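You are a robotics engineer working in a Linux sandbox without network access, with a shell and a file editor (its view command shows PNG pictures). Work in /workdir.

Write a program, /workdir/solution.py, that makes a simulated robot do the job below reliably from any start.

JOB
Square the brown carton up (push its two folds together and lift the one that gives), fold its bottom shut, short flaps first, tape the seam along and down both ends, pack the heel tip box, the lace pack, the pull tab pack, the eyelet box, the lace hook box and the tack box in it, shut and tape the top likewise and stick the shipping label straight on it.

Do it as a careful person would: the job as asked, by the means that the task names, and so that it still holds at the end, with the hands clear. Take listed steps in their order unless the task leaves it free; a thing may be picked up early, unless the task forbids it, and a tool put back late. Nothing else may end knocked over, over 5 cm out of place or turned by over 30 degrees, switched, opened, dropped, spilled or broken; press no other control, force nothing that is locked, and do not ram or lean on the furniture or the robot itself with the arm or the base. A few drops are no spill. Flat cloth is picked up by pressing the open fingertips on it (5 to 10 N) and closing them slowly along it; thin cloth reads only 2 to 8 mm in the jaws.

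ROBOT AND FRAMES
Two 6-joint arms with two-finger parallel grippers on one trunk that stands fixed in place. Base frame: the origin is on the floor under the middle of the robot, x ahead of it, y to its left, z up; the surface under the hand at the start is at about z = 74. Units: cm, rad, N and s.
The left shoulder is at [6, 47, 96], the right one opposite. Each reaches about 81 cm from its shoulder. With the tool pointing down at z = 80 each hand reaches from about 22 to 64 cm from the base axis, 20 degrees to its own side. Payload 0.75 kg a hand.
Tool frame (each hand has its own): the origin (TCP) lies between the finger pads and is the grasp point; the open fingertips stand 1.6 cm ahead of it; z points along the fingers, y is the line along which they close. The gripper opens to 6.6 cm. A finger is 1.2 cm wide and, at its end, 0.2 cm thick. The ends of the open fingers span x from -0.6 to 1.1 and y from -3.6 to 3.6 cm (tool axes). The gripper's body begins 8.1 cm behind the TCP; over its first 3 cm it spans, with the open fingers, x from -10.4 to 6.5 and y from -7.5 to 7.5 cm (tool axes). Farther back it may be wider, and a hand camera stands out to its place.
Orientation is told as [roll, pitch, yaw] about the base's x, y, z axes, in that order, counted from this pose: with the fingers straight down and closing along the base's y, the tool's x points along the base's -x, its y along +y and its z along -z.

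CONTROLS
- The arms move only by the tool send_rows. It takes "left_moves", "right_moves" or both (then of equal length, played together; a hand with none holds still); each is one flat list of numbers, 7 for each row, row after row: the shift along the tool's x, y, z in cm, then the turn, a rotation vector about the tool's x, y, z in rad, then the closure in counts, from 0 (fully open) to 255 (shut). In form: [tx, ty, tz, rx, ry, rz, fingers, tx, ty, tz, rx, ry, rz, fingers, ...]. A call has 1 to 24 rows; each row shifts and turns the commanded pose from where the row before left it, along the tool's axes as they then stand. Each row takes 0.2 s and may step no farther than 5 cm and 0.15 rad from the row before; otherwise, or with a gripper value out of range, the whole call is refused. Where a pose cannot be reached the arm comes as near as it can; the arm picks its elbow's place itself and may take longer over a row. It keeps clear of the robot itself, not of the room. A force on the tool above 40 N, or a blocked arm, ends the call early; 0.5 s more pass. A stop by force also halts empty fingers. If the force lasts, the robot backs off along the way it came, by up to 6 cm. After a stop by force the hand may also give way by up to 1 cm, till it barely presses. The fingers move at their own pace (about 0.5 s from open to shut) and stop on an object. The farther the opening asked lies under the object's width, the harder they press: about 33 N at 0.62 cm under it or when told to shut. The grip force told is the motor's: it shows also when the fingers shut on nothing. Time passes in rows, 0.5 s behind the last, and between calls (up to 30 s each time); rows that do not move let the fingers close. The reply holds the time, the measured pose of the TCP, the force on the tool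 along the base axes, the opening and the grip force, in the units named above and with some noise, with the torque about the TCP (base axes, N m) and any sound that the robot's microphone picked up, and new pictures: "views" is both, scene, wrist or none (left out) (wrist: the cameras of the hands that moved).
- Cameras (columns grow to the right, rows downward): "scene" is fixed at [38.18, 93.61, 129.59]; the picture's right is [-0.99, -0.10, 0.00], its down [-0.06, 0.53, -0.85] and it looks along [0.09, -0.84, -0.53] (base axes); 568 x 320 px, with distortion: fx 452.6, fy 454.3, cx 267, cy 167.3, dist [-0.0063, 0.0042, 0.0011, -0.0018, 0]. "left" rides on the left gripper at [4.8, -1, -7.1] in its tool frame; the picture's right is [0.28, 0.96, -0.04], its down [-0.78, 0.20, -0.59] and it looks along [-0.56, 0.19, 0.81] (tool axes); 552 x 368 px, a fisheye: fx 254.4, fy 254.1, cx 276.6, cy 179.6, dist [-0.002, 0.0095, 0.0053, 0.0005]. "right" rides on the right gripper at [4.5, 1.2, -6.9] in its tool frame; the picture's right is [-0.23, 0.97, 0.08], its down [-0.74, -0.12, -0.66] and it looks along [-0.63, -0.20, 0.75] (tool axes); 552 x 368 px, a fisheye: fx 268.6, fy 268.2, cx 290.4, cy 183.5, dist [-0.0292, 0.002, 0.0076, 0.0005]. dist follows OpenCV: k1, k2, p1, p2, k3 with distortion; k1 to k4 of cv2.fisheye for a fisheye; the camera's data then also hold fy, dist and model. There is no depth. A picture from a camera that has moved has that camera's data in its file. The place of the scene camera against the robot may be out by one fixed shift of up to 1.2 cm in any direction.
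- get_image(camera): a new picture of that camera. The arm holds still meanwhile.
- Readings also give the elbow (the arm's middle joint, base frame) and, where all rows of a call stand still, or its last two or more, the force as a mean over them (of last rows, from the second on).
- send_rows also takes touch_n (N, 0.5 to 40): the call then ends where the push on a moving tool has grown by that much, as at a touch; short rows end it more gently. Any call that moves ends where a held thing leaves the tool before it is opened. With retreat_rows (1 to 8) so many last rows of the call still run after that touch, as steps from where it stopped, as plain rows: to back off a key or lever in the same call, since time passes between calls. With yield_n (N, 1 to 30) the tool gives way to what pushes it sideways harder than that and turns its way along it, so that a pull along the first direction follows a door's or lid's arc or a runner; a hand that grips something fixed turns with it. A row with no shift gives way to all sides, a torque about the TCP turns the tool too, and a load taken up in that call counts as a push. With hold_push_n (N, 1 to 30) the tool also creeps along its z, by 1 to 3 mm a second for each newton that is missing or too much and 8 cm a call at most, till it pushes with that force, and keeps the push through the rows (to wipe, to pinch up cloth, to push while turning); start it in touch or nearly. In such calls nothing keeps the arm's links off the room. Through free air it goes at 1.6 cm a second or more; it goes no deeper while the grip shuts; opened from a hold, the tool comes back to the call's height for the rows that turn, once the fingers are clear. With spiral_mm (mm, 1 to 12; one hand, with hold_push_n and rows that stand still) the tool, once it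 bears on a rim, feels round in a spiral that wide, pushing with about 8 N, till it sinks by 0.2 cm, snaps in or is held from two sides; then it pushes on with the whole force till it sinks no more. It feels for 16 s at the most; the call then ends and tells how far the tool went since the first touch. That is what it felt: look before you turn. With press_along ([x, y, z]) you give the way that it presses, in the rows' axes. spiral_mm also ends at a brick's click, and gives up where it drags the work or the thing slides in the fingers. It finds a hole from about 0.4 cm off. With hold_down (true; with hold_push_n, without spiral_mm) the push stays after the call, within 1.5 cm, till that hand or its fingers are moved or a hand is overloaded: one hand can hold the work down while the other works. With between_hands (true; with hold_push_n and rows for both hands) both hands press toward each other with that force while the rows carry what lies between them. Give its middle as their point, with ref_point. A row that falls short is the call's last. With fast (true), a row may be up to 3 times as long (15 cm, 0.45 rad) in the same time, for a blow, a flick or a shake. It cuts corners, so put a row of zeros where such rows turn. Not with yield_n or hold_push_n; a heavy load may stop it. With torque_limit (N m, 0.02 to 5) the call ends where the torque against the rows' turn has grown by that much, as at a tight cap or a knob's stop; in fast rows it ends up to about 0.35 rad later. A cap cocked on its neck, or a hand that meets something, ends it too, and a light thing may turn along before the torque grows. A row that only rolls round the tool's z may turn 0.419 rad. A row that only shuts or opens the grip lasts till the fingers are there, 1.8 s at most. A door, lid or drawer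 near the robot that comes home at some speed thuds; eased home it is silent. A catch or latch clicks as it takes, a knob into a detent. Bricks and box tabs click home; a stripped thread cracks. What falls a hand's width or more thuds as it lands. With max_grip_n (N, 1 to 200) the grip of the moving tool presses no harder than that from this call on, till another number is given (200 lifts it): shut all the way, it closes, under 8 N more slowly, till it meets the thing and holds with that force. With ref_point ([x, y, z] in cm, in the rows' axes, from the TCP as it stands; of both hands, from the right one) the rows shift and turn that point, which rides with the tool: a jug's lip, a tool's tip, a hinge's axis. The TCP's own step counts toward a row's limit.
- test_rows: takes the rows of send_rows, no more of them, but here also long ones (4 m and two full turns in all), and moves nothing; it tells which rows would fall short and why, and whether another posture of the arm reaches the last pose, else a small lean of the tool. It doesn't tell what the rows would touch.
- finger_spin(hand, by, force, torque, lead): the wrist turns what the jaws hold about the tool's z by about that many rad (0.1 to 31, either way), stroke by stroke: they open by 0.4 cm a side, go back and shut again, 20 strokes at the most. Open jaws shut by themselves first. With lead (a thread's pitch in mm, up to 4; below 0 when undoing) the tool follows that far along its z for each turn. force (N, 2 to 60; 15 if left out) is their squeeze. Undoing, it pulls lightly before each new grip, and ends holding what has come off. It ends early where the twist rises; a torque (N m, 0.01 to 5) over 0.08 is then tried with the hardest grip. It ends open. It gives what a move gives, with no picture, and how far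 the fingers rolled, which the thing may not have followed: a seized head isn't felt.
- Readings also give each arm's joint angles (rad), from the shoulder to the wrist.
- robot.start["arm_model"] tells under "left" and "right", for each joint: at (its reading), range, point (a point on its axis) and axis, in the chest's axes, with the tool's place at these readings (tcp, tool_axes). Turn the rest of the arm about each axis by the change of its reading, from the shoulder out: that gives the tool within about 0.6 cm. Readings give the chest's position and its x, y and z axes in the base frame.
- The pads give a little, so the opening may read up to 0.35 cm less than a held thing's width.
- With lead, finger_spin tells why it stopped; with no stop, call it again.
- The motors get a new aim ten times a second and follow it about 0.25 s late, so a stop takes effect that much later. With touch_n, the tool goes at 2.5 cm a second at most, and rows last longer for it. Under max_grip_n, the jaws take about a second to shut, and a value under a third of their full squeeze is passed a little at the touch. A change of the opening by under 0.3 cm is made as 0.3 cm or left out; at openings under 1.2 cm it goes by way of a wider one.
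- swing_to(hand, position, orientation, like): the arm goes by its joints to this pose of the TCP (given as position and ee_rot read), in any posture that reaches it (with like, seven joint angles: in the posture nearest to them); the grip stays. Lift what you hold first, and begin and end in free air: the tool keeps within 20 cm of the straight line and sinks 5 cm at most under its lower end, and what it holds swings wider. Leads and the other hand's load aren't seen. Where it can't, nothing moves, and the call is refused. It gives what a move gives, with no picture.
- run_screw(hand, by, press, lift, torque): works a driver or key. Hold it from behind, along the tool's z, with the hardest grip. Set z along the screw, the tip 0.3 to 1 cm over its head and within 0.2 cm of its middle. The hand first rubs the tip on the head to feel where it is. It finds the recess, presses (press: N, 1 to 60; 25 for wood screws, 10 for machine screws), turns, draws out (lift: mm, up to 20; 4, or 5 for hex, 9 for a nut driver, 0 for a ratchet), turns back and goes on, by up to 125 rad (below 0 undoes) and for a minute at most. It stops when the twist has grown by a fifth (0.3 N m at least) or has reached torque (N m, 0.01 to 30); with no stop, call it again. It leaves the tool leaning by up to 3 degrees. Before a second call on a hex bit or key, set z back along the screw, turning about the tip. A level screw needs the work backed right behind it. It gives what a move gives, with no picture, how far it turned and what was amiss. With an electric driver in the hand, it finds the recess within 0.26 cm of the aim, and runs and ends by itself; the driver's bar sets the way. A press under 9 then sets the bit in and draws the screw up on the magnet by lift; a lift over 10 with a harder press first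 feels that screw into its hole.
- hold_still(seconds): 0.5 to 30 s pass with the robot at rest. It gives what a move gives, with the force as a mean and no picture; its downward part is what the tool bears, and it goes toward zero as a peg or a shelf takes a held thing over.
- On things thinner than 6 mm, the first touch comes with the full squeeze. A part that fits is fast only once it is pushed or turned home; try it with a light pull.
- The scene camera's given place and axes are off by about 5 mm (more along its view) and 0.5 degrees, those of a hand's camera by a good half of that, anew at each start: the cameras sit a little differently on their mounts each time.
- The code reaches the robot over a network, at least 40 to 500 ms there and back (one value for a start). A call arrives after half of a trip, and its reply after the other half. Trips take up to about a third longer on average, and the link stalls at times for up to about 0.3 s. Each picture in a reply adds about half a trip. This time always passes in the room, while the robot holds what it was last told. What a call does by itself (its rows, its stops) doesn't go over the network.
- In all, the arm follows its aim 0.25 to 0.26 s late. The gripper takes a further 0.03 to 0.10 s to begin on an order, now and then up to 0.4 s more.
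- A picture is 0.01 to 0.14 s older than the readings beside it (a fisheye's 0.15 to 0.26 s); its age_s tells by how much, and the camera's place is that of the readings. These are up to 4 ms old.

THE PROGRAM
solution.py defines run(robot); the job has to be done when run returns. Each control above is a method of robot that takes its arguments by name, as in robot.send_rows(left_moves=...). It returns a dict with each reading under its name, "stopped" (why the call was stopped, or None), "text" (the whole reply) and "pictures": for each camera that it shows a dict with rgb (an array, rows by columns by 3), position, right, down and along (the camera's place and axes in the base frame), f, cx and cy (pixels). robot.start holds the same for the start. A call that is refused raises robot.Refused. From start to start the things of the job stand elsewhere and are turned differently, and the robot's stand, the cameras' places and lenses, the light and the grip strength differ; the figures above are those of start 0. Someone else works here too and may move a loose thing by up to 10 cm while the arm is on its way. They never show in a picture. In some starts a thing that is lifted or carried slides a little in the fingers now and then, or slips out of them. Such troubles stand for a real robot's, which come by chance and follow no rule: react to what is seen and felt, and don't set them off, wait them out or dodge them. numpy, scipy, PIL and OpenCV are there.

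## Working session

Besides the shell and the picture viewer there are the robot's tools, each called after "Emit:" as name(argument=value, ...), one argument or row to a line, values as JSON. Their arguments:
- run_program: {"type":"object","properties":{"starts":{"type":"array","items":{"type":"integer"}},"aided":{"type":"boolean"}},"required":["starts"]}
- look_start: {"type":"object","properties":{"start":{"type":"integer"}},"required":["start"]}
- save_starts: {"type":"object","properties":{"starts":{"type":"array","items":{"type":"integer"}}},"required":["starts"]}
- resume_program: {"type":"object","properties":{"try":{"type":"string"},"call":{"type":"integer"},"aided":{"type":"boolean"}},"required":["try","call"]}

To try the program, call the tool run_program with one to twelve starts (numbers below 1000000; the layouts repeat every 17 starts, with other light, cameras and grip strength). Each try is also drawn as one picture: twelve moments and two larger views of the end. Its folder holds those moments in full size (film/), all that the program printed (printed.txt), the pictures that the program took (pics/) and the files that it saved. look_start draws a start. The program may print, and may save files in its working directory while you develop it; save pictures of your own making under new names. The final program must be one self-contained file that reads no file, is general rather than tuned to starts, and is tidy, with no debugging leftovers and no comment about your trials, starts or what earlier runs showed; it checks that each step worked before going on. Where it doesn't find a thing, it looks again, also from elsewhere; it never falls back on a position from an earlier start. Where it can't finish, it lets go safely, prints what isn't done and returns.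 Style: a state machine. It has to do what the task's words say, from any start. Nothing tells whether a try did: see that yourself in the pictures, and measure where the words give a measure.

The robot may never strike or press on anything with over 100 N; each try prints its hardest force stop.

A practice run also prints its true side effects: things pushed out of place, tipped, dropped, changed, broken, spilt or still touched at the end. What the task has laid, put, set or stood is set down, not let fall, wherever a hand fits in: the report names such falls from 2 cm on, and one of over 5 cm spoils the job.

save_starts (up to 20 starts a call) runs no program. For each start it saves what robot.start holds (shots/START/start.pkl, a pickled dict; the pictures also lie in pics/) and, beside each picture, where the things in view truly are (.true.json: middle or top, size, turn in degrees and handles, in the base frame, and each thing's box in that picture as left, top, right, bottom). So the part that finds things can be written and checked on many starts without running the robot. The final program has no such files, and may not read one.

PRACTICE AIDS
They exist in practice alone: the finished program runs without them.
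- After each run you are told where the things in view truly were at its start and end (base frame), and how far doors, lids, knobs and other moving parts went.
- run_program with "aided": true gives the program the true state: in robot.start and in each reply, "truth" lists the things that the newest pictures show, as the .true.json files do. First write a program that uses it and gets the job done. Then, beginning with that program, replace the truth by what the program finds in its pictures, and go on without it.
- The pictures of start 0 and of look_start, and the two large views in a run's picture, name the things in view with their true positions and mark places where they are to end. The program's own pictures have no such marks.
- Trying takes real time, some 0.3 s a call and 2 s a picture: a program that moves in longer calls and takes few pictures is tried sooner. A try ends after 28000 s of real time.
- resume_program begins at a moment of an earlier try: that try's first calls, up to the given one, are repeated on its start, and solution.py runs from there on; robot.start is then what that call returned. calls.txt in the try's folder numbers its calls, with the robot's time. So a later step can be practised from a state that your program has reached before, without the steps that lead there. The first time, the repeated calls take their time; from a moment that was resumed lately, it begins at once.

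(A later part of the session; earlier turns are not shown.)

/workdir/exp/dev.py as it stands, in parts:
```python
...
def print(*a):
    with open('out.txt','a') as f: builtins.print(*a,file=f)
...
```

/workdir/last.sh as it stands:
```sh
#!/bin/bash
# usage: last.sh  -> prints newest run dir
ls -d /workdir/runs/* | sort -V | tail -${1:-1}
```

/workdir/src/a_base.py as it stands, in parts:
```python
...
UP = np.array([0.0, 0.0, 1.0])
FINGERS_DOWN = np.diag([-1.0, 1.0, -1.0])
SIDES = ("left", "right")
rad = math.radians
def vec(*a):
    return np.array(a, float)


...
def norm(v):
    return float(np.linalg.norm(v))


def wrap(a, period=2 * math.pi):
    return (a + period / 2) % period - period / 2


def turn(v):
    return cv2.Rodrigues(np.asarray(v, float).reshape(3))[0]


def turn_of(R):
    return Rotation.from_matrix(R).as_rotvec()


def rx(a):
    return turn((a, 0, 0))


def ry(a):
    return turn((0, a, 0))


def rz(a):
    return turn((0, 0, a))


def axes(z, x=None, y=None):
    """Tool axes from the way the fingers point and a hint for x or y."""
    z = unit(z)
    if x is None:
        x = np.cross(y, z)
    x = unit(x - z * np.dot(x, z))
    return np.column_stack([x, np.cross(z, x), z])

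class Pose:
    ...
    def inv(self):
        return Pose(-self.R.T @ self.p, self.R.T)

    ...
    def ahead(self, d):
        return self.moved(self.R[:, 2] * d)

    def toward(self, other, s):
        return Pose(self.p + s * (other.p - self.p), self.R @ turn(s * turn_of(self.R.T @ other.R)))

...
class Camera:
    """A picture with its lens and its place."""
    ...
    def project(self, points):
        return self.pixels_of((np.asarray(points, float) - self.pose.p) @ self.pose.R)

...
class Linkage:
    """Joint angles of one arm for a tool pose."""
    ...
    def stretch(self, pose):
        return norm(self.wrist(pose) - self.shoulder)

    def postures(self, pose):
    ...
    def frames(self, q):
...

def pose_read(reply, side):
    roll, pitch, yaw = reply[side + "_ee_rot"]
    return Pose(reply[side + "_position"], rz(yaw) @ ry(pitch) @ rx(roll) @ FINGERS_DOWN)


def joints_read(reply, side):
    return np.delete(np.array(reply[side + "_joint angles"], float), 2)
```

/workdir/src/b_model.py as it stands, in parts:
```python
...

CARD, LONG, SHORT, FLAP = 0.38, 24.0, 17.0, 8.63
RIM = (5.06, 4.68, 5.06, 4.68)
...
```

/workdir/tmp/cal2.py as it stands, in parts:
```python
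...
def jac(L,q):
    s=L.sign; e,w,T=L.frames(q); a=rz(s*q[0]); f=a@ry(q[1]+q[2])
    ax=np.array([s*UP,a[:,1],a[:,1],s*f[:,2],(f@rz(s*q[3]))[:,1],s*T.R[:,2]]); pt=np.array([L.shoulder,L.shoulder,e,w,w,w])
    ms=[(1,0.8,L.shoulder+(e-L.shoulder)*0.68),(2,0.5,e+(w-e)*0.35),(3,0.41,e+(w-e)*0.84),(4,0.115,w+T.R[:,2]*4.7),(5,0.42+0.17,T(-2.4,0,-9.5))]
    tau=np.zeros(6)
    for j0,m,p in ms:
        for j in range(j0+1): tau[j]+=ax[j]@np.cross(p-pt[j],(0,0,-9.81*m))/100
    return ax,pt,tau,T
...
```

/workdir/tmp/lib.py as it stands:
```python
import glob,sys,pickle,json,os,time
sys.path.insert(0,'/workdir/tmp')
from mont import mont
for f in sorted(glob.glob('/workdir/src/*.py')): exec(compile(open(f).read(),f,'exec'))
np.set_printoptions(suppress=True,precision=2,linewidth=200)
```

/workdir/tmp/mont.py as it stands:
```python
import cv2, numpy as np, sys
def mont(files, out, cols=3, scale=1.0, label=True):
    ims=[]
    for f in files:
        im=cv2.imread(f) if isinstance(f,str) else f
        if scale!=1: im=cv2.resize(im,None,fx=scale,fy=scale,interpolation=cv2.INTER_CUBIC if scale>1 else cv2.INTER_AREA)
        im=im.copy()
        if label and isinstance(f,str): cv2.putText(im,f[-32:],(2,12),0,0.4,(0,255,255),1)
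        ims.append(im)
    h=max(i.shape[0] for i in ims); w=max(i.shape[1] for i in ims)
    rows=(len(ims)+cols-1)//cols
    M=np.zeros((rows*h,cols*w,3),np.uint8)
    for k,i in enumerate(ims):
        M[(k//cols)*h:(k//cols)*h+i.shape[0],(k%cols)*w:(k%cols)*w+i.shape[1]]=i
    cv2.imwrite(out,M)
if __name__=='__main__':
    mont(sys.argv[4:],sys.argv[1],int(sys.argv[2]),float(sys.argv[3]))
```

```bash
cd /workdir; R=$(./last.sh); cat $R/out.txt | head; cat > tmp/servo2.py <<'E'
from lib import *
from cal2 import jac
out=pickle.load(open(sys.argv[1]+'/servo.pkl','rb'))
for k in SIDES:
    L=Linkage(k,(6,47 if k=='left' else -47,96)); prev=None; E=[];G=[];S=[];TQ=[];X=[];TF=[]
    for i,(cur,r,r2) in enumerate(out):
        qc=cur[k]; q=joints_read(r,k)
        if r2 and k=='left' and i<50: print('creep',(joints_read(r2,k)-q)*1000, 'ik-q',(L.postures(pose_read(r,k))[0]-q)*1000)
        if prev is not None and i%3!=2:
            ax,pt,tau,T=jac(L,q); J=np.vstack([np.cross(ax,T.p-pt).T/100,ax.T])
            E.append(q-qc);G.append(tau);S.append(np.sign(qc-prev));TQ.append(J.T@np.r_[r[k+'_contact_force'],r[k+'_ft_torque']]); X.append(ax@np.cross(T.R[:,0],-UP))
        prev=qc
    E,G,S,TQ,X=map(np.array,(E,G,S,TQ,X)); o=[]
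    for j in range(6):
        A=np.c_[np.ones(len(E)),G[:,j],S[:,j],S[:,j]*(np.abs(G[:,j])-np.abs(G[:,j]).mean())]; x=np.linalg.lstsq(A,E[:,j],rcond=1e-6)[0]; sd=np.std(A@x-E[:,j])
        A=np.c_[np.ones(len(E)),G[:,j],E[:,j]]; y=np.linalg.lstsq(A,TQ[:,j],rcond=1e-6)[0]
        o.append([*(x*1000),sd*1000,G[:,j].mean(),y[2],y[1],y[0],np.std(A@y-TQ[:,j])])
    o=np.array(o).T
    print(k); [print('  ',n,v) for n,v in zip(('const mrad','grav','fric','fric*load','sd','meanG','kp','gterm','c','sd'),o)]
E
python3 tmp/servo2.py $R
```

```text
#1 swing t=0.8 l p[ 38.04  40.05 101.43] e[ 0.04  0.05 -0.57] er[ 0.4  1.4 -0.1] F[9.9, -1.1, 3.8] w6.6 g0.0 q[ 0.21 -0.07  1.81 -0.    1.43  0.21] 
#2 swing t=2.7 r p[ 38.13 -39.93 101.07] e[ 0.13  0.07 -0.93] er[-0.4  1.9 -0.1] F[13.1, 2.8, 4.0] w6.6 g0.0 q[ 0.22 -0.06  1.81  0.    1.43  0.22] 
creep [-2.  0.  0.  0.  0.  0.] ik-q [-1.29  0.4   0.8   1.   -1.57 -0.49]
creep [0. 0. 0. 0. 0. 3.] ik-q [ 0.51 -2.03  1.83 -0.38 -0.54  1.77]
creep [ 0.  0.  0.  0. -3.  0.] ik-q [ 0.01 -1.4   2.94  0.41 -2.03  1.32]
creep [ 0.  3.  0.  0. -2.  2.] ik-q [ 0.38  0.25 -1.06  0.79 -0.78  0.51]
creep [0. 0. 0. 0. 0. 0.] ik-q [-0.88  1.2   0.18 -0.34 -0.62  0.39]
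left
   const mrad [ 0.2   1.69 10.91  0.18  1.38 -0.4 ]
   grav [ 0.    3.   -1.61 13.11 11.26 16.93]
   fric [ -3.42 -16.74  -8.    -3.67  -4.27  -4.78]
   fric*load [ 0.   -1.06 -1.47 -5.3  -6.81 -8.34]
   sd [3.03 4.08 5.2  3.09 4.76 4.43]
   meanG [ 0.    4.82  3.5   0.16 -0.05 -0.03]
   kp [ 31.36  68.47 231.34   6.    39.04   3.72]
   gterm [ 0.    0.02  0.97  0.85  0.42 -0.15]
   c [ 0.29 -0.5  -4.5  -0.17 -0.11  0.  ]
   sd [1.33 1.2  1.86 0.7  2.   0.05]
right
   const mrad [-1.09  4.46 -4.38 -1.   -0.14 -2.68]
   grav [ 0.    2.8   2.74 12.37  6.21 -2.99]
   fric [ -3.25 -16.69  -6.79  -4.08  -5.71  -4.67]
   fric*load [ 0.   -1.88  2.42 -0.79  2.33 -5.4 ]
   sd [3.06 4.2  5.04 3.84 4.13 5.34]
   meanG [ 0.    5.69  3.32  0.03 -0.14 -0.02]
   kp [ 61.26  87.54 219.05  10.6  -11.69   6.49]
   gterm [ 0.   -0.09 -0.26  0.17  0.75 -0.12]
   c [-0.02 -0.7   0.05  0.04  0.01  0.02]
   sd [1.42 1.12 1.74 0.76 1.76 0.06]
```

```bash
cd /workdir; sed -i 's/^INSET = .*/INSET = (0.38, 0.36)/; s/17.0, 8.63/17.0, 8.6/' src/b_model.py; python3 - <<'E'
s=open('/workdir/src/a_base.py').read()
s=s.replace('''

def pose_read(''','''
    def nearest(self, pose, q):
        """The posture for this pose that follows on from q."""
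        options = [q + wrap(c - q) for c in self.postures(pose)]
        return min(options, key=lambda c: np.abs(c - q).sum())

    def slack(self, q):
        """How far the nearest joint is from its stop; the stretched elbow counts as one."""
        return float(min((q - self.low).min(), (self.high - q).min(), q[2] - self.CRANK - 0.15))

    def weight(self, q):
        """Torque of the arm's own weight about each joint, N m."""
        s = self.sign
        elbow, wrist, tool = self.frames(q)
        a = rz(s * q[0])
        f = a @ ry(q[1] + q[2])
        axis = np.array([s * UP, a[:, 1], a[:, 1], s * f[:, 2], (f @ rz(s * q[3]))[:, 1], s * tool.R[:, 2]])
        pivot = np.array([self.shoulder, self.shoulder, elbow, wrist, wrist, wrist])
        torque = np.zeros(6)
        for last, mass, p in ((1, 0.8, self.shoulder + (elbow - self.shoulder) * 0.68), (2, 0.5, elbow + (wrist - elbow) * 0.35),
                              (3, 0.41, elbow + (wrist - elbow) * 0.84), (4, 0.115, tool(0, 0, -15.3)), (5, 0.59, tool(-2.4, 0, -9.5))):
            arm = p - pivot[:last + 1]
            torque[:last + 1] += 0.0981 * mass * (axis[:last + 1, 1] * arm[:, 0] - axis[:last + 1, 0] * arm[:, 1])
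        return torque


def pose_read(''')
s=s.replace('''def rx(a):
    return turn((a, 0, 0))


def ry(a):
    return turn((0, a, 0))


def rz(a):
    return turn((0, 0, a))
''','''def rx(a):
    c, s = math.cos(a), math.sin(a)
    return np.array([[1, 0, 0], [0, c, -s], [0, s, c]])


def ry(a):
    c, s = math.cos(a), math.sin(a)
    return np.array([[c, 0, s], [0, 1, 0], [-s, 0, c]])


def rz(a):
    c, s = math.cos(a), math.sin(a)
    return np.array([[c, -s, 0], [s, c, 0], [0, 0, 1]])


def aim(heading, dip, spin=0.0):
    """Tool axes with the fingers toward a heading, dipped below level and spun about themselves (degrees)."""
    return rz(rad(heading)) @ ry(rad(90 + dip)) @ rz(rad(spin))
''')
open('/workdir/src/a_base.py','w').write(s)
E
cat > src/c_motion.py <<'E'


TIP = 1.6
OPEN, SHUT = 0, 255


def tips(point, R):
    """Tool pose that puts the fingertips at this point."""
    return Pose(np.asarray(point, float) - R[:, 2] * TIP, R)


def gap(width):
    """Closure that gives this opening."""
    return float(np.clip(255 * (1 - width / 6.6), 0, 255))


class Setback(Exception):
    """A step did not go as it should."""


class Arm:
    """One arm: where it truly is, where it is meant to be, and what it has been told."""
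    FRICTION = vec(3.0, 16.0, 7.0, 3.5, 4.5, 4.0) / 1000
    SAG = vec(0, 3.3, 1.5, 13, 10, 10) / 1000

    def __init__(self, side, start):
        self.side = side
        self.link = Linkage(side, np.add(start["chest position"], start["arm_model"][side]["point"][1]))
        self.offsets = np.zeros(6)
        self.mount_shift, self.mount_turn = np.zeros(3), np.zeros(3)
        self.grip = OPEN
        self.read(start)
        self.rebase()

    def read(self, reply):
        self.reading = joints_read(reply, self.side)
        self.force = np.array(reply[self.side + "_contact_force"], float)
        self.torque = np.array(reply[self.side + "_ft_torque"], float)
        self.width = reply[self.side + "_width"]

    @property
    def q(self):
        return self.reading + self.offsets

    @property
    def pose(self):
        return self.link.frames(self.q)[2]

    @property
    def goal(self):
        return self.link.frames(self.goal_q)[2]

    def rebase(self):
        self.told = self.link.frames(self.reading)[2]
        self.goal_q = self.q
        self.drift, self.trim = np.zeros(6), np.zeros(6)

    def order(self, q, drift):
        """The pose to ask for so that the soft joints come to rest at q."""
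        return self.link.frames(q - self.offsets - self.SAG * self.link.weight(q) + self.FRICTION * drift + self.trim)[2]

    def leg(self, q0, target, n):
        """Joint angles of n steps to a pose (in a straight line) or to a posture."""
        if isinstance(target, Pose):
            start, steps = self.link.frames(q0)[2], [q0]
            for i in range(n):
                steps.append(self.link.nearest(start.toward(target, (i + 1) / n), steps[-1]))
            return steps[1:]
        return [q0 + (target - q0) * (i + 1) / n for i in range(n)]

    def leg_rows(self, q0, target, pace):
        steps = [q0] + self.leg(q0, target, 8)
        poses = [self.link.frames(q)[2] for q in steps]
        length = sum(norm(b.p - a.p) for a, b in zip(poses, poses[1:]))
        angle = sum(norm(turn_of(a.R.T @ b.R)) for a, b in zip(poses, poses[1:]))
        joints = np.abs(np.diff(steps, axis=0)).sum(0).max()
        return max(1, math.ceil(max(length / pace, angle / min(0.125, 0.05 + 0.04 * pace), joints / 0.25) - 1e-3))


class Body:
    """Both arms and the calls that move them."""

    def __init__(self, robot):
        self.robot = robot
        self.arms = {side: Arm(side, robot.start) for side in SIDES}
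        self.left, self.right = self.arms["left"], self.arms["right"]
        self.reply = robot.start

    def take(self, reply):
        self.reply = reply
        for arm in self.arms.values():
            arm.read(reply)

    def move(self, left=None, right=None, pace=2.0, **options):
        """Play lists of stages: a pose, a posture or None (stay), alone or paired with a closure."""
        ways = {self.arms[s]: w if isinstance(w, list) else [w] for s, w in zip(SIDES, (left, right)) if w is not None}
        tracks = {arm: [(arm.goal_q, arm.drift, arm.grip, arm.told)] for arm in ways}
        for i in range(max(map(len, ways.values()))):
            stages = {}
            for arm, way in ways.items():
                q, _, grip, _ = tracks[arm][-1]
                stage = way[i] if i < len(way) else None
                target, grip = stage if isinstance(stage, tuple) else (stage, grip)
                stages[arm] = q, q if target is None else target, grip
            n = max(arm.leg_rows(q, target, pace) for arm, (q, target, _) in stages.items())
            for arm, (q0, target, grip) in stages.items():
                for q in arm.leg(q0, target, n):
                    before, drift = tracks[arm][-1][:2]
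                    drift = np.clip(drift + (q - before) / 0.003, -1, 1)
                    tracks[arm].append((q, drift, grip, arm.order(q, drift)))
        return self.play(tracks, options)

    def play(self, tracks, options):
        rows = []
        for i in range(1, len(next(iter(tracks.values())))):
            steps = [track[i - 1][3].inv() * track[i][3] for track in tracks.values()]
            n = 1 + int(max(max(norm(s.p) / 4.9, norm(turn_of(s.R)) / 0.148) for s in steps))
            rows += [{arm: track[i][:3] + (track[i - 1][3].toward(track[i][3], (j + 1) / n),) for arm, track in tracks.items()}
                     for j in range(n)]
        size = math.ceil(len(rows) / math.ceil(len(rows) / 24))
        for first in range(0, len(rows), size):
            moves = {arm.side + "_moves": [] for arm in tracks}
            for row in rows[first:first + size]:
                for arm, state in row.items():
                    step = arm.told.inv() * state[3]
                    arm.goal_q, arm.drift, arm.grip, arm.told = state
                    moves[arm.side + "_moves"] += [float(v) for v in (*step.p, *turn_of(step.R), arm.grip)]
            self.take(self.robot.send_rows(**moves, **options))
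            if self.reply["stopped"] or "out of reach" in self.reply["text"]:
                for arm in tracks:
                    arm.rebase()
                return False
        return True

    def settle(self, *arms, within=0.15):
        """Correct what is left between the goal and the true pose."""
        for _ in range(3):
            off = [arm for arm in arms if norm(arm.goal.p - arm.pose.p) > within]
            if not off:
                return
            for arm in off:
                error = arm.goal_q - arm.q
                told = arm.link.nearest(arm.told, arm.reading) + arm.offsets + arm.SAG * arm.link.weight(arm.goal_q)
                back = (error * arm.drift < 0) & (np.abs(error) > 0.002)
                arm.drift = np.where(back, np.sign(error), arm.drift)
                arm.trim = np.where(back, arm.trim, told + error * (np.abs(error) > 0.001) - arm.goal_q - arm.FRICTION * arm.drift)
            self.move(**{arm.side: [None] for arm in off})
E
cat > exp/dev.py <<'E'


np.set_printoptions(suppress=True, precision=2, linewidth=200)
import time, pickle, builtins, base64
def print(*a):
    with open('out.txt','a') as f: builtins.print(*a,file=f)
CAL={0:dict(left=([1.68,0.71,-0.68,-4.68,-1.78,-2.26],[-0.1,0.3,0.39],[-0.4,0.04,-0.03]),right=([0.77,0.48,-0.67,-2.18,-1.28,0.2],[0.06,-0.01,0.16],[0.01,-0.22,0.]),shift=(0.74,0.02,0.1))}
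class Spy:
    def __init__(s,robot): s._r=robot; s.n=0; s.log=[]; s.Refused=robot.Refused; s.start=dict(robot.start); s.hook=None
    def __getattr__(s,name):
        def call(**k):
            s.n+=1
            r=getattr(s._r,name)(**k)
            if s.hook: s.hook(name,r)
            return r
        return call
class Dev(Body):
    def __init__(s, robot, cal=0):
        spy=Spy(robot)
        spy.start.setdefault('arm_model',{k:{'point':[0,[6,y,0]]} for k,y in zip(SIDES,(47,-47))})
        s.T={}; s.fresh={}; s.states={}; s.pics=[]; s.v={}
        res=globals().get('RESUME')
        if res:
            st=pickle.loads(base64.b64decode(res)); spy.start={**st['reply'],**spy.start}
        Body.__init__(s,spy); spy.hook=s.hook; s.hook('start',spy.start)
        for k,a in s.arms.items():
            o,ms,mt=CAL[cal][k]; a.offsets=np.radians(o); a.mount_shift=vec(*ms); a.mount_turn=np.radians(mt); a.rebase()
        s.shift=vec(*CAL[cal]['shift'])
        if res:
            spy.n=st['n']; s.T=st['T']; s.v=st['v']
            for k,a in s.arms.items():
                a.goal_q,a.drift,a.trim,a.grip,t=st[k]; a.told=Pose(*t)
        else:
            for k,a in s.arms.items():
                p=spy.start[k+'_position']; s.take(spy.swing_to(hand=k,position=p,orientation=[0,0,0])); a.rebase(); a.told=Pose(p,FINGERS_DOWN)
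    def snap(s):
        s.states[s.robot.n]=pickle.dumps(dict(n=s.robot.n,T=s.T,v=s.v,reply={k:v for k,v in s.reply.items() if k not in('pictures','truth','text')},**{k:(a.goal_q,a.drift,a.trim,a.grip,(a.told.p,a.told.R)) for k,a in s.arms.items()}))
    def hook(s,name,r):
        if r.get('truth') and r.get('pictures'):
            for t in r['truth']: s.T[t['name']]=t; s.fresh[t['name']]=t
        if name!='get_image':
            for l in r.get('text','').split('\n'):
                if not l.startswith(('t:','left_','right_','chest','truth','pictures','taken')) and 'joints allow' not in l and 'stops so far' not in l: print('   TXT',s.robot.n,l[:220])
    def show(s,tag,sides=SIDES):
        for k in sides:
            a=s.arms[k]; m=a.pose; g=a.goal
            print(f"#{s.robot.n} {tag} {k[0]} tip{m(0,0,TIP).round(1)} e{m.p-g.p} er{np.degrees(turn_of(m.R@g.R.T)).round(1)} F{a.force.round()} w{a.width}"+(f" SLACK{a.goal_q}" if a.link.slack(a.goal_q)<0.03 else ''))
    def go(s,left=None,right=None,tag='',**kw):
        s.fresh={}
        for k,w in zip(SIDES,(left,right)):
            for x in (w if isinstance(w,list) else [w]):
                if isinstance(x,tuple): x=x[0]
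                if isinstance(x,Pose) and s.arms[k].link.stretch(x)>60.2: print('   WARN reach',k,tag,round(s.arms[k].link.stretch(x),1))
        ok=s.move(left,right,**kw); s.snap()
        if tag or not ok: s.show(tag+('' if ok else ' STOP'),[k for k,w in zip(SIDES,(left,right)) if w is not None])
        return ok
    def post(s,k,pose,branch=None):
        L=s.arms[k].link; c=L.postures(pose)
        if L.stretch(pose)>60.2: print('   WARN reach',k,L.stretch(pose))
        if branch is not None: return c[branch]
        return min(c,key=lambda q:np.abs(q-s.arms[k].goal_q).sum()+100*(L.slack(q)<0))
    def jgo(s,left=None,right=None,branch=0,pace=3.5,**kw):
        return s.go(**{k:[(s.post(k,x[0],branch),x[1]) if isinstance(x,tuple) else s.post(k,x,branch) for x in (w if isinstance(w,list) else [w])] for k,w in zip(SIDES,(left,right)) if w is not None},pace=pace,**kw)
    def fix(s,*sides):
        s.settle(*[s.arms[k] for k in sides]); s.snap(); s.show('fix',sides)
    def pic(s,*cams,tag=''):
        for c in cams:
            r=s.robot.get_image(camera=c); cam=Camera(r['pictures'][c]); s.snap()
            if c!='scene':
                a=s.arms[c]; m=a.link.frames(a.reading)[2].inv()*cam.pose; cam.pose=a.pose*Pose(m.p+a.mount_shift,turn(a.mount_turn)@m.R)
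            s.pics.append(dict(n=s.robot.n,cam=c,tag=tag,data=r['pictures'][c],pose=(cam.pose.p,cam.pose.R),truth=r.get('truth'),**{k:(a.pose.p,a.pose.R,a.reading,a.width) for k,a in s.arms.items()}))
        return cam
    def truth(s,tag='',full=False,names=()):
        T=s.fresh; c=T.get('brown carton')
        for n,t in T.items():
            if full or any(x in n for x in names): print('   ',{k:v for k,v in t.items() if k not in('box','moves','shut_open')})
        print('  TRUE',tag,(c['centre'],c['yaw'],c['tilt']) if c else None,' '.join(''.join(w[0] for w in n.split()[2:])+'=%g'%t['now'] for n,t in sorted(T.items()) if 'now' in t))
    def save(s):
        pickle.dump(s.pics,open('pics.pkl','wb')); pickle.dump(s.states,open('states.pkl','wb'))
def run(robot):
    d=Dev(robot)
    try: main(d)
    except Exception:
        import traceback; print(traceback.format_exc())
    d.save()
E
cat > mk.sh <<'E'
#!/bin/bash
# mk.sh exp/x.py [run_dir call]
cd /workdir; cat src/[a-h]_*.py exp/dev.py $1 > solution.py
if [ -n "$2" ]; then python3 -c "
import pickle,base64
print('RESUME=',base64.b64encode(pickle.load(open('runs/$2/states.pkl','rb'))[$3]))" >> solution.py; fi
python3 -c "import ast;ast.parse(open('solution.py').read())"
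E
cat > exp/e6.py <<'E'
def main(d):
    c=d.T['brown carton']; yaw=c['yaw']; tz=c['foot_top_z'][0]
    C=Pose(vec(c['centre'][0],c['centre'][1],tz)+d.shift,rz(rad(yaw)))   # x to the right fold
    d.v['C']=(C.p,C.R)
    d.jgo(left=Pose((42,8,104),aim(-90,20,0)),right=Pose((50,-16,104),aim(0,10,0)),tag='look'); d.pic('left')
    d.go(right=Pose((50,-16,104),aim(0,10,90)),tag='look'); d.pic('left')
    d.go(right=[(None,SHUT),None],tag='look'); d.pic('left','right')
    for g in (200,150,100,50,0): d.go(right=[(None,g),None],tag='g%d'%g)
    RL=aim(yaw,41,0); R1=aim(yaw+180,65,0)
    d.jgo(left=tips(C(-14,0,8),RL),right=tips(C(31,0,10),R1),tag='pre')
    d.go(left=tips(C(-14,0,1.3),RL),right=tips(C(31.5,0,1),R1),tag='down',pace=1)
    for z in (0.6,0.2): d.go(left=tips(C(-14,0,z+.3),RL),right=tips(C(31.5,0,z),R1),tag='down')
    d.go(left=tips(C(-14,0,0.9),RL),right=tips(C(31.5,0,0.5),R1),tag='up')
    d.go(left=tips(C(-12.4,0,0.9),RL),right=tips(C(28.5,0,0.5),R1),tag='push',pace=0.5)
    d.pic('left','right'); d.truth()
    for a in (10,20,35,50,65,80,92):
        R=aim(yaw+180,np.interp(a,[0,35,90],[65,40,30]),0)
        d.go(right=tips(C(12+16.3*math.cos(rad(a)),0,0.4+16.3*math.sin(rad(a))),R),tag='lift%d'%a,pace=1)
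        d.pic('scene'); d.truth()
    d.pic('left','right'); d.truth()
    d.go(right=d.right.goal.ahead(-12),pace=1,tag='back')
    d.pic('scene'); d.truth()
    d.robot.hold_still(seconds=5)
    d.pic('scene'); d.truth()
E
./mk.sh exp/e6.py
```

```text
(no output)
```

Emit:
run_program(
  starts=[0],
  aided=true,
)

```text
start 0: the program ran to its end; ended at 50 s after 43 calls; force stops 0; side effects: none; picture: runs/008_start0/film.png
truly, at the start (base frame, cm): brown carton middle [41.6, 9.6, 74.2], turned -88.0 degrees; heel tip box middle [66.9, 41.7, 76.5], turned 143.0 degrees; brown carton inside top [37.1, 9.5, 82.9], turned -88.0 degrees; lace pack middle [59.4, 33.4, 75.9], turned 64.0 degrees; pull tab pack middle [72.6, 34.2, 75.8], turned 44.0 degrees; eyelet box middle [52.0, 36.4, 76.2], turned 74.0 degrees; lace hook box middle [63.9, 26.4, 76.2], turned 145.0 degrees; tack box middle [59.4, 44.3, 76.1], turned 78.0 degrees; shipping label middle [62.0, -42.8, 81.6], turned -89.0 degrees; brown carton back bottom flap middle [32.7, -7.7, 75.2], turned to 0.0 degrees (shut 90.0, open 0.0); brown carton front bottom flap middle [32.2, 9.3, 74.2], turned to 0.0 degrees (shut 90.0, open 0.0); brown carton left bottom flap middle [32.5, 12.8, 74.9], turned to 0.0 degrees (shut 90.0, open 0.0); brown carton back wall middle [42.1, -7.4, 75.2], turned to 178.0 degrees (shut 90.0, open 0.0); brown carton left wall middle [41.5, 13.1, 74.9], turned to 2.0 degrees (shut 90.0, open 0.0); brown carton back top flap middle [51.5, -7.1, 75.2], turned to 0.0 degrees (shut 90.0, open 0.0); brown carton front top flap middle [51.0, 9.9, 74.2], turned to 0.0 degrees (shut 90.0, open 0.0)
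truly, at the end (base frame, cm): brown carton middle [41.6, 9.6, 74.2], turned -88.0 degrees; heel tip box middle [66.9, 41.7, 76.5], turned 143.0 degrees; brown carton inside top [37.1, 9.5, 82.9], turned -88.0 degrees; lace pack middle [59.4, 33.4, 75.9], turned 64.0 degrees; pull tab pack middle [72.6, 34.2, 75.8], turned 44.0 degrees; eyelet box middle [52.0, 36.4, 76.2], turned 74.0 degrees; lace hook box middle [63.9, 26.4, 76.2], turned 145.0 degrees; tack box middle [59.4, 44.3, 76.1], turned 78.0 degrees; shipping label middle [62.0, -42.8, 81.6], turned -89.0 degrees; brown carton left wall middle [41.5, 13.1, 74.9], turned to 2.0 degrees (shut 90.0, open 0.0); brown carton left top flap middle [50.5, 13.4, 74.9], turned to 0.0 degrees (shut 90.0, open 0.0); brown carton left bottom flap middle [32.5, 12.8, 74.9], turned to 0.0 degrees (shut 90.0, open 0.0); brown carton front top flap middle [51.0, 9.9, 74.2], turned to 0.0 degrees (shut 90.0, open 0.0); brown carton front bottom flap middle [32.2, 9.3, 74.2], turned to 0.0 degrees (shut 90.0, open 0.0); spares board middle [62.6, 35.7, 74.3], turned -132.0 degrees; brown carton back wall middle [42.1, -7.4, 75.2], turned to 178.0 degrees (shut 90.0, open 0.0)
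truly, parts that move: brown carton back bottom flap turns from 90 (shut) to 0 (open) degrees: 0 at the start, 0 to 0 on the way, 0 at the end; brown carton front bottom flap turns from 90 (shut) to 0 (open) degrees: 0 at the start, 0 to 0 on the way, 0 at the end; brown carton left bottom flap turns from 90 (shut) to 0 (open) degrees: 0 at the start, 0 to 0 on the way, 0 at the end; brown carton back wall turns from 90 (shut) to 0 (open) degrees: 178 at the start, 178 to 178 on the way, 178 at the end; brown carton left wall turns from 90 (shut) to 0 (open) degrees: 2 at the start, 2 to 2 on the way, 2 at the end; brown carton back top flap turns from 90 (shut) to 0 (open) degrees: 0 at the start, 0 to 0 on the way, 0 at the end; brown carton front top flap turns from 90 (shut) to 0 (open) degrees: 0 at the start, 0 to 0 on the way, 0 at the end; brown carton left top flap turns from 90 (shut) to 0 (open) degrees: 0 at the start, 0 to 0 on the way, 0 at the end
```

```bash
cd /workdir; R=$(./last.sh); cat $R/out.txt; cat > tmp/ortho.py <<'E'
from lib import *
def camof(p):
    c=Camera(p['data']); c.pose=Pose(*p['pose']); return c
def ortho(cam,origin,u,v,ur,vr,k=30,grid=2):
    U,V=np.meshgrid(np.arange(ur[0]*k,ur[1]*k)/k,np.arange(vr[1]*k,vr[0]*k,-1)/k)
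    px=cam.project(origin+U[...,None]*u+V[...,None]*v).astype(np.float32)
    im=cv2.remap(cam.rgb[...,::-1],px[...,0],px[...,1],cv2.INTER_CUBIC); im=(255*(im/255.)**0.7).astype(np.uint8); o=im.copy()
    for a in range(int(ur[0]),int(ur[1])+1):
        if a%grid==0: x=int((a-ur[0])*k); cv2.line(o,(x,0),(x,9999),(0,255,255),1); cv2.putText(im,str(a),(x+2,12),0,.4,(0,0,255),1);cv2.putText(o,str(a),(x+2,12),0,.4,(0,0,255),1)
    for a in range(int(vr[0]),int(vr[1])+1):
        if a%grid==0: y=int((vr[1]-a)*k); cv2.line(o,(0,y),(9999,y),(0,255,255),1); cv2.putText(im,str(a),(2,y-2),0,.4,(0,0,255),1);cv2.putText(o,str(a),(2,y-2),0,.4,(0,0,255),1)
    return cv2.addWeighted(im,.7,o,.3,0)
E
python3 - $R <<'E'
import sys; sys.path.insert(0,'/workdir/tmp')
from ortho import *
P=pickle.load(open(sys.argv[1]+'/pics.pkl','rb')); V=[]
for i,p in enumerate(P[:3]):
    T=Pose(*p['right'][:2]); V.append(ortho(camof(p),T.p,T.R[:,2],-T.R[:,0] if i==0 else T.R[:,1],(-24,4),(-10,13),20))
mont(V,'/workdir/tmp/a.png',3)
E
```

```text
#3 look l tip[ 42.    6.6 103.6] e[-0.03  0.07  0.11] er[ 0.  -0.2 -0. ] F[-12.   8.  -1.] w6.6
#3 look r tip[ 51.5 -16.  103.5] e[-0.06  0.01 -0.17] er[-0.   0.3 -0.1] F[ 7. 12. -3.] w6.6
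   TXT 5 right hand out of reach, approached as far as the arm can: row 9 (row 9: joint 6 at its end (1 is at the shoulder); short by 0.1 cm and 0.105 rad)
#5 look STOP r tip[ 51.5 -16.2 103.5] e[0. 0. 0.] er[0. 0. 0.] F[-1.  1. -8.] w6.6 SLACK[ 0.91  0.28  1.85 -1.77  0.92  3.06]
#7 look r tip[ 51.5 -16.2 104.9] e[-0.06 -0.09  1.36] er[ 1.4 -1.  -0. ] F[ 2. -0. -8.] w0.0 SLACK[ 0.91  0.28  1.85 -1.77  0.92  3.06]
#10 g200 r tip[ 51.5 -16.2 104.9] e[-0.06 -0.06  1.4 ] er[ 1.3 -1.1  0. ] F[ 1.  1. -5.] w1.4 SLACK[ 0.91  0.28  1.85 -1.77  0.92  3.06]
#11 g150 r tip[ 51.5 -16.3 105. ] e[-0.08 -0.11  1.51] er[ 1.5 -1.1 -0. ] F[ 2.  2. -8.] w2.7 SLACK[ 0.91  0.28  1.85 -1.77  0.92  3.06]
#12 g100 r tip[ 51.5 -16.2 105. ] e[-0.08 -0.07  1.49] er[ 1.6 -1.   0. ] F[ 2.  5. -6.] w4.0 SLACK[ 0.91  0.28  1.85 -1.77  0.92  3.06]
#13 g50 r tip[ 51.5 -16.2 105.1] e[-0.07 -0.07  1.58] er[ 1.5 -1.3  0.1] F[ 1. -0. -7.] w5.3 SLACK[ 0.91  0.28  1.85 -1.77  0.92  3.06]
#14 g0 r tip[ 51.5 -16.2 105.1] e[-0.07 -0.07  1.58] er[ 1.4 -1.3  0.1] F[ 1. -1. -6.] w6.6 SLACK[ 0.91  0.28  1.85 -1.77  0.92  3.06]
#16 pre l tip[41.8 23.6 82.2] e[-0.06  0.    0.07] er[-0.3 -0.1 -0.2] F[ 4. -1.  6.] w6.6
#16 pre r tip[ 44.3 -20.6  86.1] e[0.81 0.71 1.96] er[ 2.6 -2.1 -0.2] F[-12.  -3.   3.] w6.6
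#17 down l tip[42.1 23.7 75.6] e[0.25 0.1  0.21] er[-0.1 -0.3  0.4] F[-6.  2.  6.] w6.6
#17 down r tip[ 44.3 -20.8  77.1] e[0.79 0.96 1.94] er[ 2.4 -1.8 -0.1] F[2. 1. 6.] w6.6
#18 down l tip[42.  23.7 75.1] e[0.17 0.14 0.08] er[-0.1 -0.2  0.5] F[-8.  3.  6.] w6.6
#18 down r tip[ 44.1 -20.9  76.6] e[0.67 0.92 1.83] er[ 2.2 -1.5  0.1] F[-7. -2.  6.] w6.6
#19 down l tip[42.1 23.7 74.7] e[0.21 0.12 0.13] er[-0.  -0.2  0.4] F[-9.  3.  7.] w6.6
#19 down r tip[ 44.1 -20.9  76.2] e[0.66 0.91 1.84] er[ 2.2 -1.3 -0.1] F[-9. -5.  5.] w6.6
#20 up l tip[41.9 23.8 74.8] e[ 0.08  0.2  -0.2 ] er[0.3 0.3 0.2] F[  7.  -2. -11.] w6.6
#20 up r tip[ 44.  -21.   76.2] e[0.57 0.85 1.55] er[ 2.2 -1.  -0. ] F[  0.   1. -10.] w6.6
#21 push l tip[42.1 22.  75.2] e[0.2  0.01 0.19] er[-0.2 -0.2  0.3] F[-10.   3.   7.] w6.6
#21 push r tip[ 44.4 -17.7  76.8] e[1.05 1.12 2.14] er[ 2.5 -2.   0.1] F[-10.  -6.   5.] w6.6
  TRUE  ([41.6, 9.6, 74.2], -88.0, 0) bbf=0 btf=0 bw=178 lbf=0 ltf=0 lw=2 rbf=-0 rtf=-0 rw=2
#24 lift10 r tip[ 44.1 -17.5  79.5] e[0.73 0.88 2.09] er[ 2.4 -2.  -0. ] F[11.  5. -8.] w6.6
  TRUE  ([41.6, 9.6, 74.2], -88.0, 0) bw=178 lbf=0 ltf=0 lw=2 rbf=-0 rtf=-0 rw=2
#26 lift20 r tip[ 44.1 -17.   82.2] e[0.78 0.67 2.04] er[ 2.5 -1.7  0.1] F[11.  6. -7.] w6.6
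  TRUE  ([41.6, 9.6, 74.2], -88.0, 0) bw=178 lbf=0 ltf=0 lw=2 rbf=-0 rtf=-0 rw=2
#28 lift35 r tip[ 43.8 -15.1  85.9] e[0.59 0.56 2.02] er[ 2.2 -1.5  0.2] F[10.  5. -7.] w6.6
  TRUE  ([41.6, 9.6, 74.2], -88.0, 0) bw=178 ftf=0 lbf=0 ltf=0 lw=2 rtf=-0 rw=2
#30 lift50 r tip[ 43.5 -12.3  89.4] e[0.4  0.51 2.37] er[ 2.4 -1.6 -0.1] F[-1. -0. -7.] w6.6
  TRUE  ([41.6, 9.6, 74.2], -88.0, 0) bw=178 fbf=0 ftf=0 lbf=0 ltf=0 lw=2 rw=2
#32 lift65 r tip[43.5 -8.7 92.1] e[0.46 0.53 2.75] er[ 2.5 -1.8 -0.1] F[-4. -2. -3.] w6.6
  TRUE  ([41.6, 9.6, 74.2], -88.0, 0) bw=178 fbf=0 ftf=0 lbf=0 ltf=0 lw=2 rw=2
#34 lift80 r tip[43.2 -4.8 93.4] e[0.28 0.36 2.81] er[ 2.6 -2.1  0.1] F[-11.  -8.   2.] w6.6
  TRUE  ([41.6, 9.6, 74.2], -88.0, 0) bw=178 fbf=0 ftf=0 lbf=0 ltf=0 lw=2 rw=2
#36 lift92 r tip[43.2 -1.6 93.7] e[0.39 0.21 2.9 ] er[ 2.5 -1.9 -0.2] F[-10.  -9.   2.] w6.6
  TRUE  ([41.6, 9.6, 74.2], -88.0, 0) bw=178 fbf=0 ftf=0 lbf=0 ltf=0 lw=2 rw=2
  TRUE  ([41.6, 9.6, 74.2], -88.0, 0) btf=0 bw=178 fbf=0 ftf=0 lbf=0 ltf=0 lw=2 rw=2
#40 back r tip[ 43.3 -11.9  99.1] e[0.17 0.22 2.29] er[ 2.5 -1.5  0.1] F[13.  7. -3.] w6.6
  TRUE  ([41.6, 9.6, 74.2], -88.0, 0) bw=178 fbf=0 ftf=0 lbf=0 ltf=0 lw=2
  TRUE  ([41.6, 9.6, 74.2], -88.0, 0) bw=178 fbf=0 ftf=0 lbf=0 ltf=0 lw=2
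```

View /workdir/tmp/a.png

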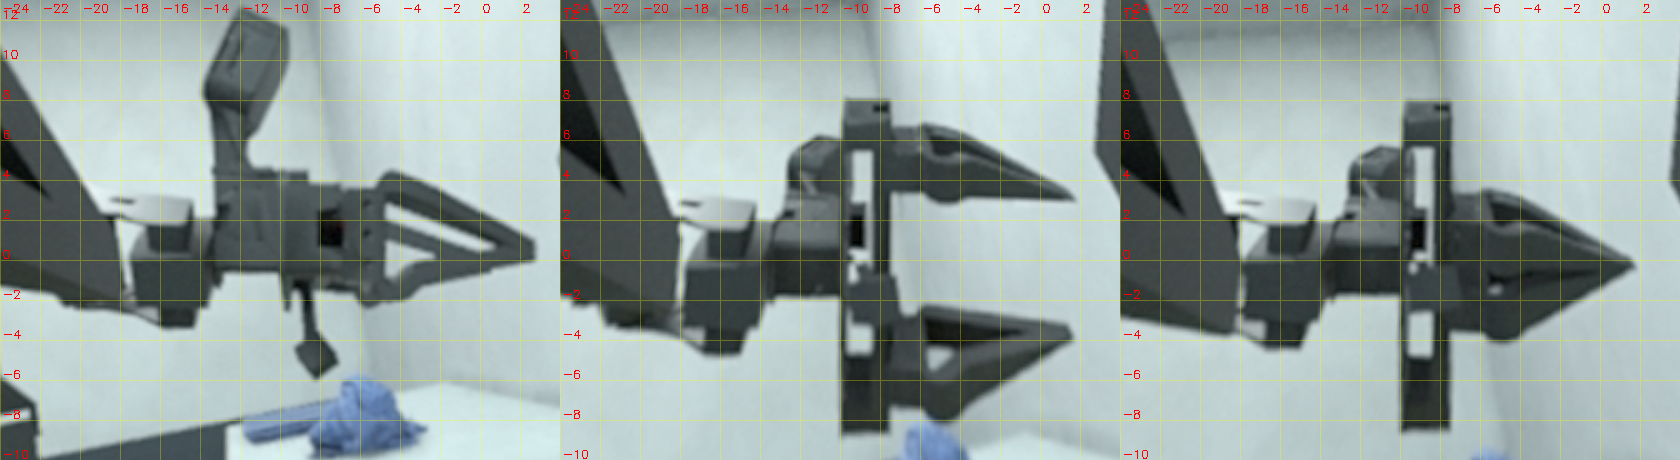

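```bash
cd /workdir; python3 - <<'E'
s=open('/workdir/src/c_motion.py').read()
s=s.replace('''            if self.reply["stopped"] or "out of reach" in self.reply["text"]:
                for arm in tracks:
                    arm.rebase()
                return False
        return True
''','''            if self.reply["stopped"] or "out of reach" in self.reply["text"]:
                for arm in tracks:
                    arm.rebase()
                    if "now the measured one" not in self.reply["text"]:
                        self.anchor(arm)
                return False
        return True

    def anchor(self, arm):
        """Rows are relative: tell the arm its own pose once, so that the commanded pose is known."""
        told = pose_read(self.reply, arm.side)
        try:
            self.take(self.robot.swing_to(hand=arm.side, position=self.reply[arm.side + "_position"],
                                          orientation=self.reply[arm.side + "_ee_rot"], like=self.reply[arm.side + "_joint angles"]))
        except self.robot.Refused:
            return
        arm.told = told
''')
open('/workdir/src/c_motion.py','w').write(s)
s=open('/workdir/exp/dev.py').read()
s=s.replace("p=spy.start[k+'_position']; s.take(spy.swing_to(hand=k,position=p,orientation=[0,0,0])); a.rebase(); a.told=Pose(p,FINGERS_DOWN)","s.anchor(a)")
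open('/workdir/exp/dev.py','w').write(s)
s=open('/workdir/exp/e6.py').read().split('\n')
s=[l for l in s if "tag='look'" not in l and "tag='g%d'" not in l]
open('/workdir/exp/e6.py','w').write('\n'.join(s))
E
./mk.sh exp/e6.py
```

```text
(no output)
```

Emit:
run_program(
  starts=[0],
  aided=true,
)

```text
start 0: the program ran to its end; ended at 33 s after 30 calls; force stops 0; side effects: order carton left is still touched; picture: runs/009_start0/film.png
truly, at the start (base frame, cm): brown carton middle [41.6, 9.6, 74.2], turned -88.0 degrees; heel tip box middle [66.9, 41.7, 76.5], turned 143.0 degrees; brown carton inside top [37.1, 9.5, 82.9], turned -88.0 degrees; lace pack middle [59.4, 33.4, 75.9], turned 64.0 degrees; pull tab pack middle [72.6, 34.2, 75.8], turned 44.0 degrees; eyelet box middle [52.0, 36.4, 76.2], turned 74.0 degrees; lace hook box middle [63.9, 26.4, 76.2], turned 145.0 degrees; tack box middle [59.4, 44.3, 76.1], turned 78.0 degrees; shipping label middle [62.0, -42.8, 81.6], turned -89.0 degrees; brown carton back bottom flap middle [32.7, -7.7, 75.2], turned to 0.0 degrees (shut 90.0, open 0.0); brown carton front bottom flap middle [32.2, 9.3, 74.2], turned to 0.0 degrees (shut 90.0, open 0.0); brown carton left bottom flap middle [32.5, 12.8, 74.9], turned to 0.0 degrees (shut 90.0, open 0.0); brown carton back wall middle [42.1, -7.4, 75.2], turned to 178.0 degrees (shut 90.0, open 0.0); brown carton left wall middle [41.5, 13.1, 74.9], turned to 2.0 degrees (shut 90.0, open 0.0); brown carton back top flap middle [51.5, -7.1, 75.2], turned to 0.0 degrees (shut 90.0, open 0.0); brown carton front top flap middle [51.0, 9.9, 74.2], turned to 0.0 degrees (shut 90.0, open 0.0)
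truly, at the end (base frame, cm): brown carton middle [41.6, 10.4, 74.2], turned -88.0 degrees; heel tip box middle [66.9, 41.7, 76.5], turned 143.0 degrees; brown carton inside top [37.2, 10.2, 82.9], turned -88.0 degrees; lace pack middle [59.4, 33.4, 75.9], turned 64.0 degrees; pull tab pack middle [72.6, 34.2, 75.8], turned 44.0 degrees; eyelet box middle [52.0, 36.4, 76.2], turned 74.0 degrees; lace hook box middle [63.9, 26.4, 76.2], turned 145.0 degrees; tack box middle [59.4, 44.3, 76.1], turned 78.0 degrees; shipping label middle [62.0, -42.8, 81.6], turned -89.0 degrees; brown carton left wall middle [41.5, 13.9, 74.9], turned to 2.0 degrees (shut 90.0, open 0.0); brown carton left top flap middle [50.5, 14.2, 74.9], turned to 0.0 degrees (shut 90.0, open 0.0); brown carton left bottom flap middle [32.5, 13.6, 74.9], turned to 0.0 degrees (shut 90.0, open 0.0); brown carton front top flap middle [51.0, 10.7, 74.2], turned to -0.0 degrees (shut 90.0, open 0.0); brown carton front bottom flap middle [32.3, 10.1, 74.2], turned to 0.0 degrees (shut 90.0, open 0.0); brown carton back wall middle [42.2, -6.6, 75.2], turned to 178.0 degrees (shut 90.0, open 0.0); spares board middle [62.6, 35.7, 74.3], turned -132.0 degrees
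truly, parts that move: brown carton back bottom flap turns from 90 (shut) to 0 (open) degrees: 0 at the start, 0 to 0 on the way, 0 at the end; brown carton front bottom flap turns from 90 (shut) to 0 (open) degrees: 0 at the start, 0 to 0 on the way, 0 at the end; brown carton left bottom flap turns from 90 (shut) to 0 (open) degrees: 0 at the start, 0 to 0 on the way, 0 at the end; brown carton back wall turns from 90 (shut) to 0 (open) degrees: 178 at the start, 178 to 178 on the way, 178 at the end; brown carton left wall turns from 90 (shut) to 0 (open) degrees: 2 at the start, 2 to 2 on the way, 2 at the end; brown carton back top flap turns from 90 (shut) to 0 (open) degrees: 0 at the start, 0 to 0 on the way, 0 at the end; brown carton front top flap turns from 90 (shut) to 0 (open) degrees: 0 at the start, 0 to 0 on the way, -0 at the end; brown carton left top flap turns from 90 (shut) to 0 (open) degrees: 0 at the start, 0 to 0 on the way, 0 at the end
```

```bash
cd /workdir; R=$(./last.sh); cat $R/out.txt;python3 tmp/mont.py tmp/a.png 3 0.8 $(ls $R/pics/*scene.png | tail -6)
```

```text
#3 pre l tip[41.9 23.7 82.3] e[0.09 0.07 0.25] er[ 0.1  0.1 -0. ] F[ 3. -0.  5.] w6.6
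#3 pre r tip[ 43.2 -21.3  84. ] e[-0.22  0.08 -0.12] er[-0.1  0.3  0.1] F[13.  5. -3.] w6.6
#4 down l tip[41.8 23.7 75.6] e[-0.04  0.1   0.23] er[-0.2 -0.2 -0.2] F[-9.  1.  8.] w6.6
#4 down r tip[ 43.3 -22.   75.2] e[-0.13 -0.11  0.13] er[-0.1  0.3  0. ] F[-2. -2.  6.] w6.6
#5 down l tip[41.9 23.8 75.2] e[0.04 0.18 0.24] er[-0.2 -0.3 -0.1] F[-9.  1.  8.] w6.6
#5 down r tip[ 43.2 -22.   74.8] e[-0.18 -0.13  0.11] er[-0.2  0.5 -0.1] F[-8. -3.  6.] w6.6
#6 down l tip[42.  23.7 74.9] e[0.13 0.14 0.25] er[-0.2 -0.2 -0. ] F[-9.  2.  8.] w6.6
#6 down r tip[ 43.2 -22.   74.4] e[-0.23 -0.14  0.15] er[-0.2  0.5  0. ] F[-10.  -4.   8.] w6.57
#7 up l tip[41.9 23.8 74.9] e[ 0.09  0.17 -0.08] er[-0.1  0.4  0.2] F[  4.  -1. -10.] w6.6
#7 up r tip[ 43.4 -22.   74.6] e[-0.05 -0.14  0.05] er[-0.2  0.1 -0.2] F[11.  6. -9.] w6.6
#8 push l tip[42.  22.  75.2] e[ 0.1  -0.04  0.17] er[-0. -0.  0.] F[-10.   4.   8.] w6.6
#8 push r tip[ 43.5 -18.9  74.8] e[ 0.19 -0.02  0.2 ] er[ 0.1 -0.1 -0.2] F[-11.  -6.   4.] w6.6
  TRUE  ([41.6, 10.4, 74.2], -88.0, 0) btf=0 bw=178 ftf=0 lbf=0 ltf=0 lw=2 rbf=-0 rtf=-0 rw=2
#11 lift10 r tip[ 43.2 -18.4  77.3] e[-0.1  -0.01 -0.04] er[-0.1 -0.1  0.2] F[10.  5. -8.] w6.6
  TRUE  ([41.6, 10.4, 74.2], -88.0, 0) bw=178 lbf=0 ltf=0 lw=2 rbf=-0 rtf=-0 rw=2
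#13 lift20 r tip[ 43.3 -17.7  79.9] e[-0.    0.03 -0.14] er[-0.2 -0.1  0.2] F[10.  5. -8.] w6.6
  TRUE  ([41.6, 10.4, 74.2], -88.0, 0) bw=178 lbf=0 ltf=0 lw=2 rbf=-0 rtf=-0 rw=2
#15 lift35 r tip[ 43.2 -15.8  83.9] e[-0.02 -0.06  0.01] er[ 0.  -0.1 -0.1] F[12.  5. -6.] w6.6
  TRUE  ([41.6, 10.4, 74.2], -88.0, 0) bw=178 lbf=0 ltf=0 lw=2 rbf=-0 rtf=-0 rw=2
#17 lift50 r tip[ 43.  -13.   86.9] e[-0.1  -0.13 -0.08] er[-0.   0.2 -0.1] F[ 0. -1. -8.] w6.6
  TRUE  ([41.6, 10.4, 74.2], -88.0, 0) bw=178 fbf=0 ftf=0 lbf=0 ltf=0 lw=2 rw=2
#19 lift65 r tip[43.2 -9.2 89.5] e[0.15 0.05 0.21] er[ 0.1 -0.4  0. ] F[-3. -3. -3.] w6.6
  TRUE  ([41.6, 10.4, 74.2], -88.0, 0) bw=178 fbf=0 ftf=0 lbf=0 ltf=0 lw=2 rw=2
#21 lift80 r tip[42.8 -5.1 90.6] e[-0.05  0.06  0.08] er[ 0.1  0.1 -0.2] F[-10.  -8.   2.] w6.6
  TRUE  ([41.6, 10.4, 74.2], -88.0, 0) bw=178 fbf=0 ftf=0 lbf=0 ltf=0 lw=2 rw=2
#23 lift92 r tip[42.6 -1.8 90.9] e[-0.12 -0.01  0.1 ] er[-0.  -0.  -0.2] F[-10.  -9.   3.] w6.6
  TRUE  ([41.6, 10.4, 74.2], -88.0, 0) bw=178 fbf=0 ftf=0 lbf=0 ltf=0 lw=2 rw=2
  TRUE  ([41.6, 10.4, 74.2], -88.0, 0) bbf=0 bw=178 fbf=0 ftf=0 lbf=0 ltf=0 lw=2 rw=2
#27 back r tip[ 43.1 -12.1  96.7] e[-0.01  0.12 -0.1 ] er[ 0.1  0.1 -0.4] F[12.  6. -4.] w6.6
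  TRUE  ([41.6, 10.4, 74.2], -88.0, 0) bw=178 fbf=0 ftf=0 lbf=0 ltf=0 lw=2
  TRUE  ([41.6, 10.4, 74.2], -88.0, 0) bw=178 fbf=0 ftf=-0 lbf=0 ltf=0 lw=2
```

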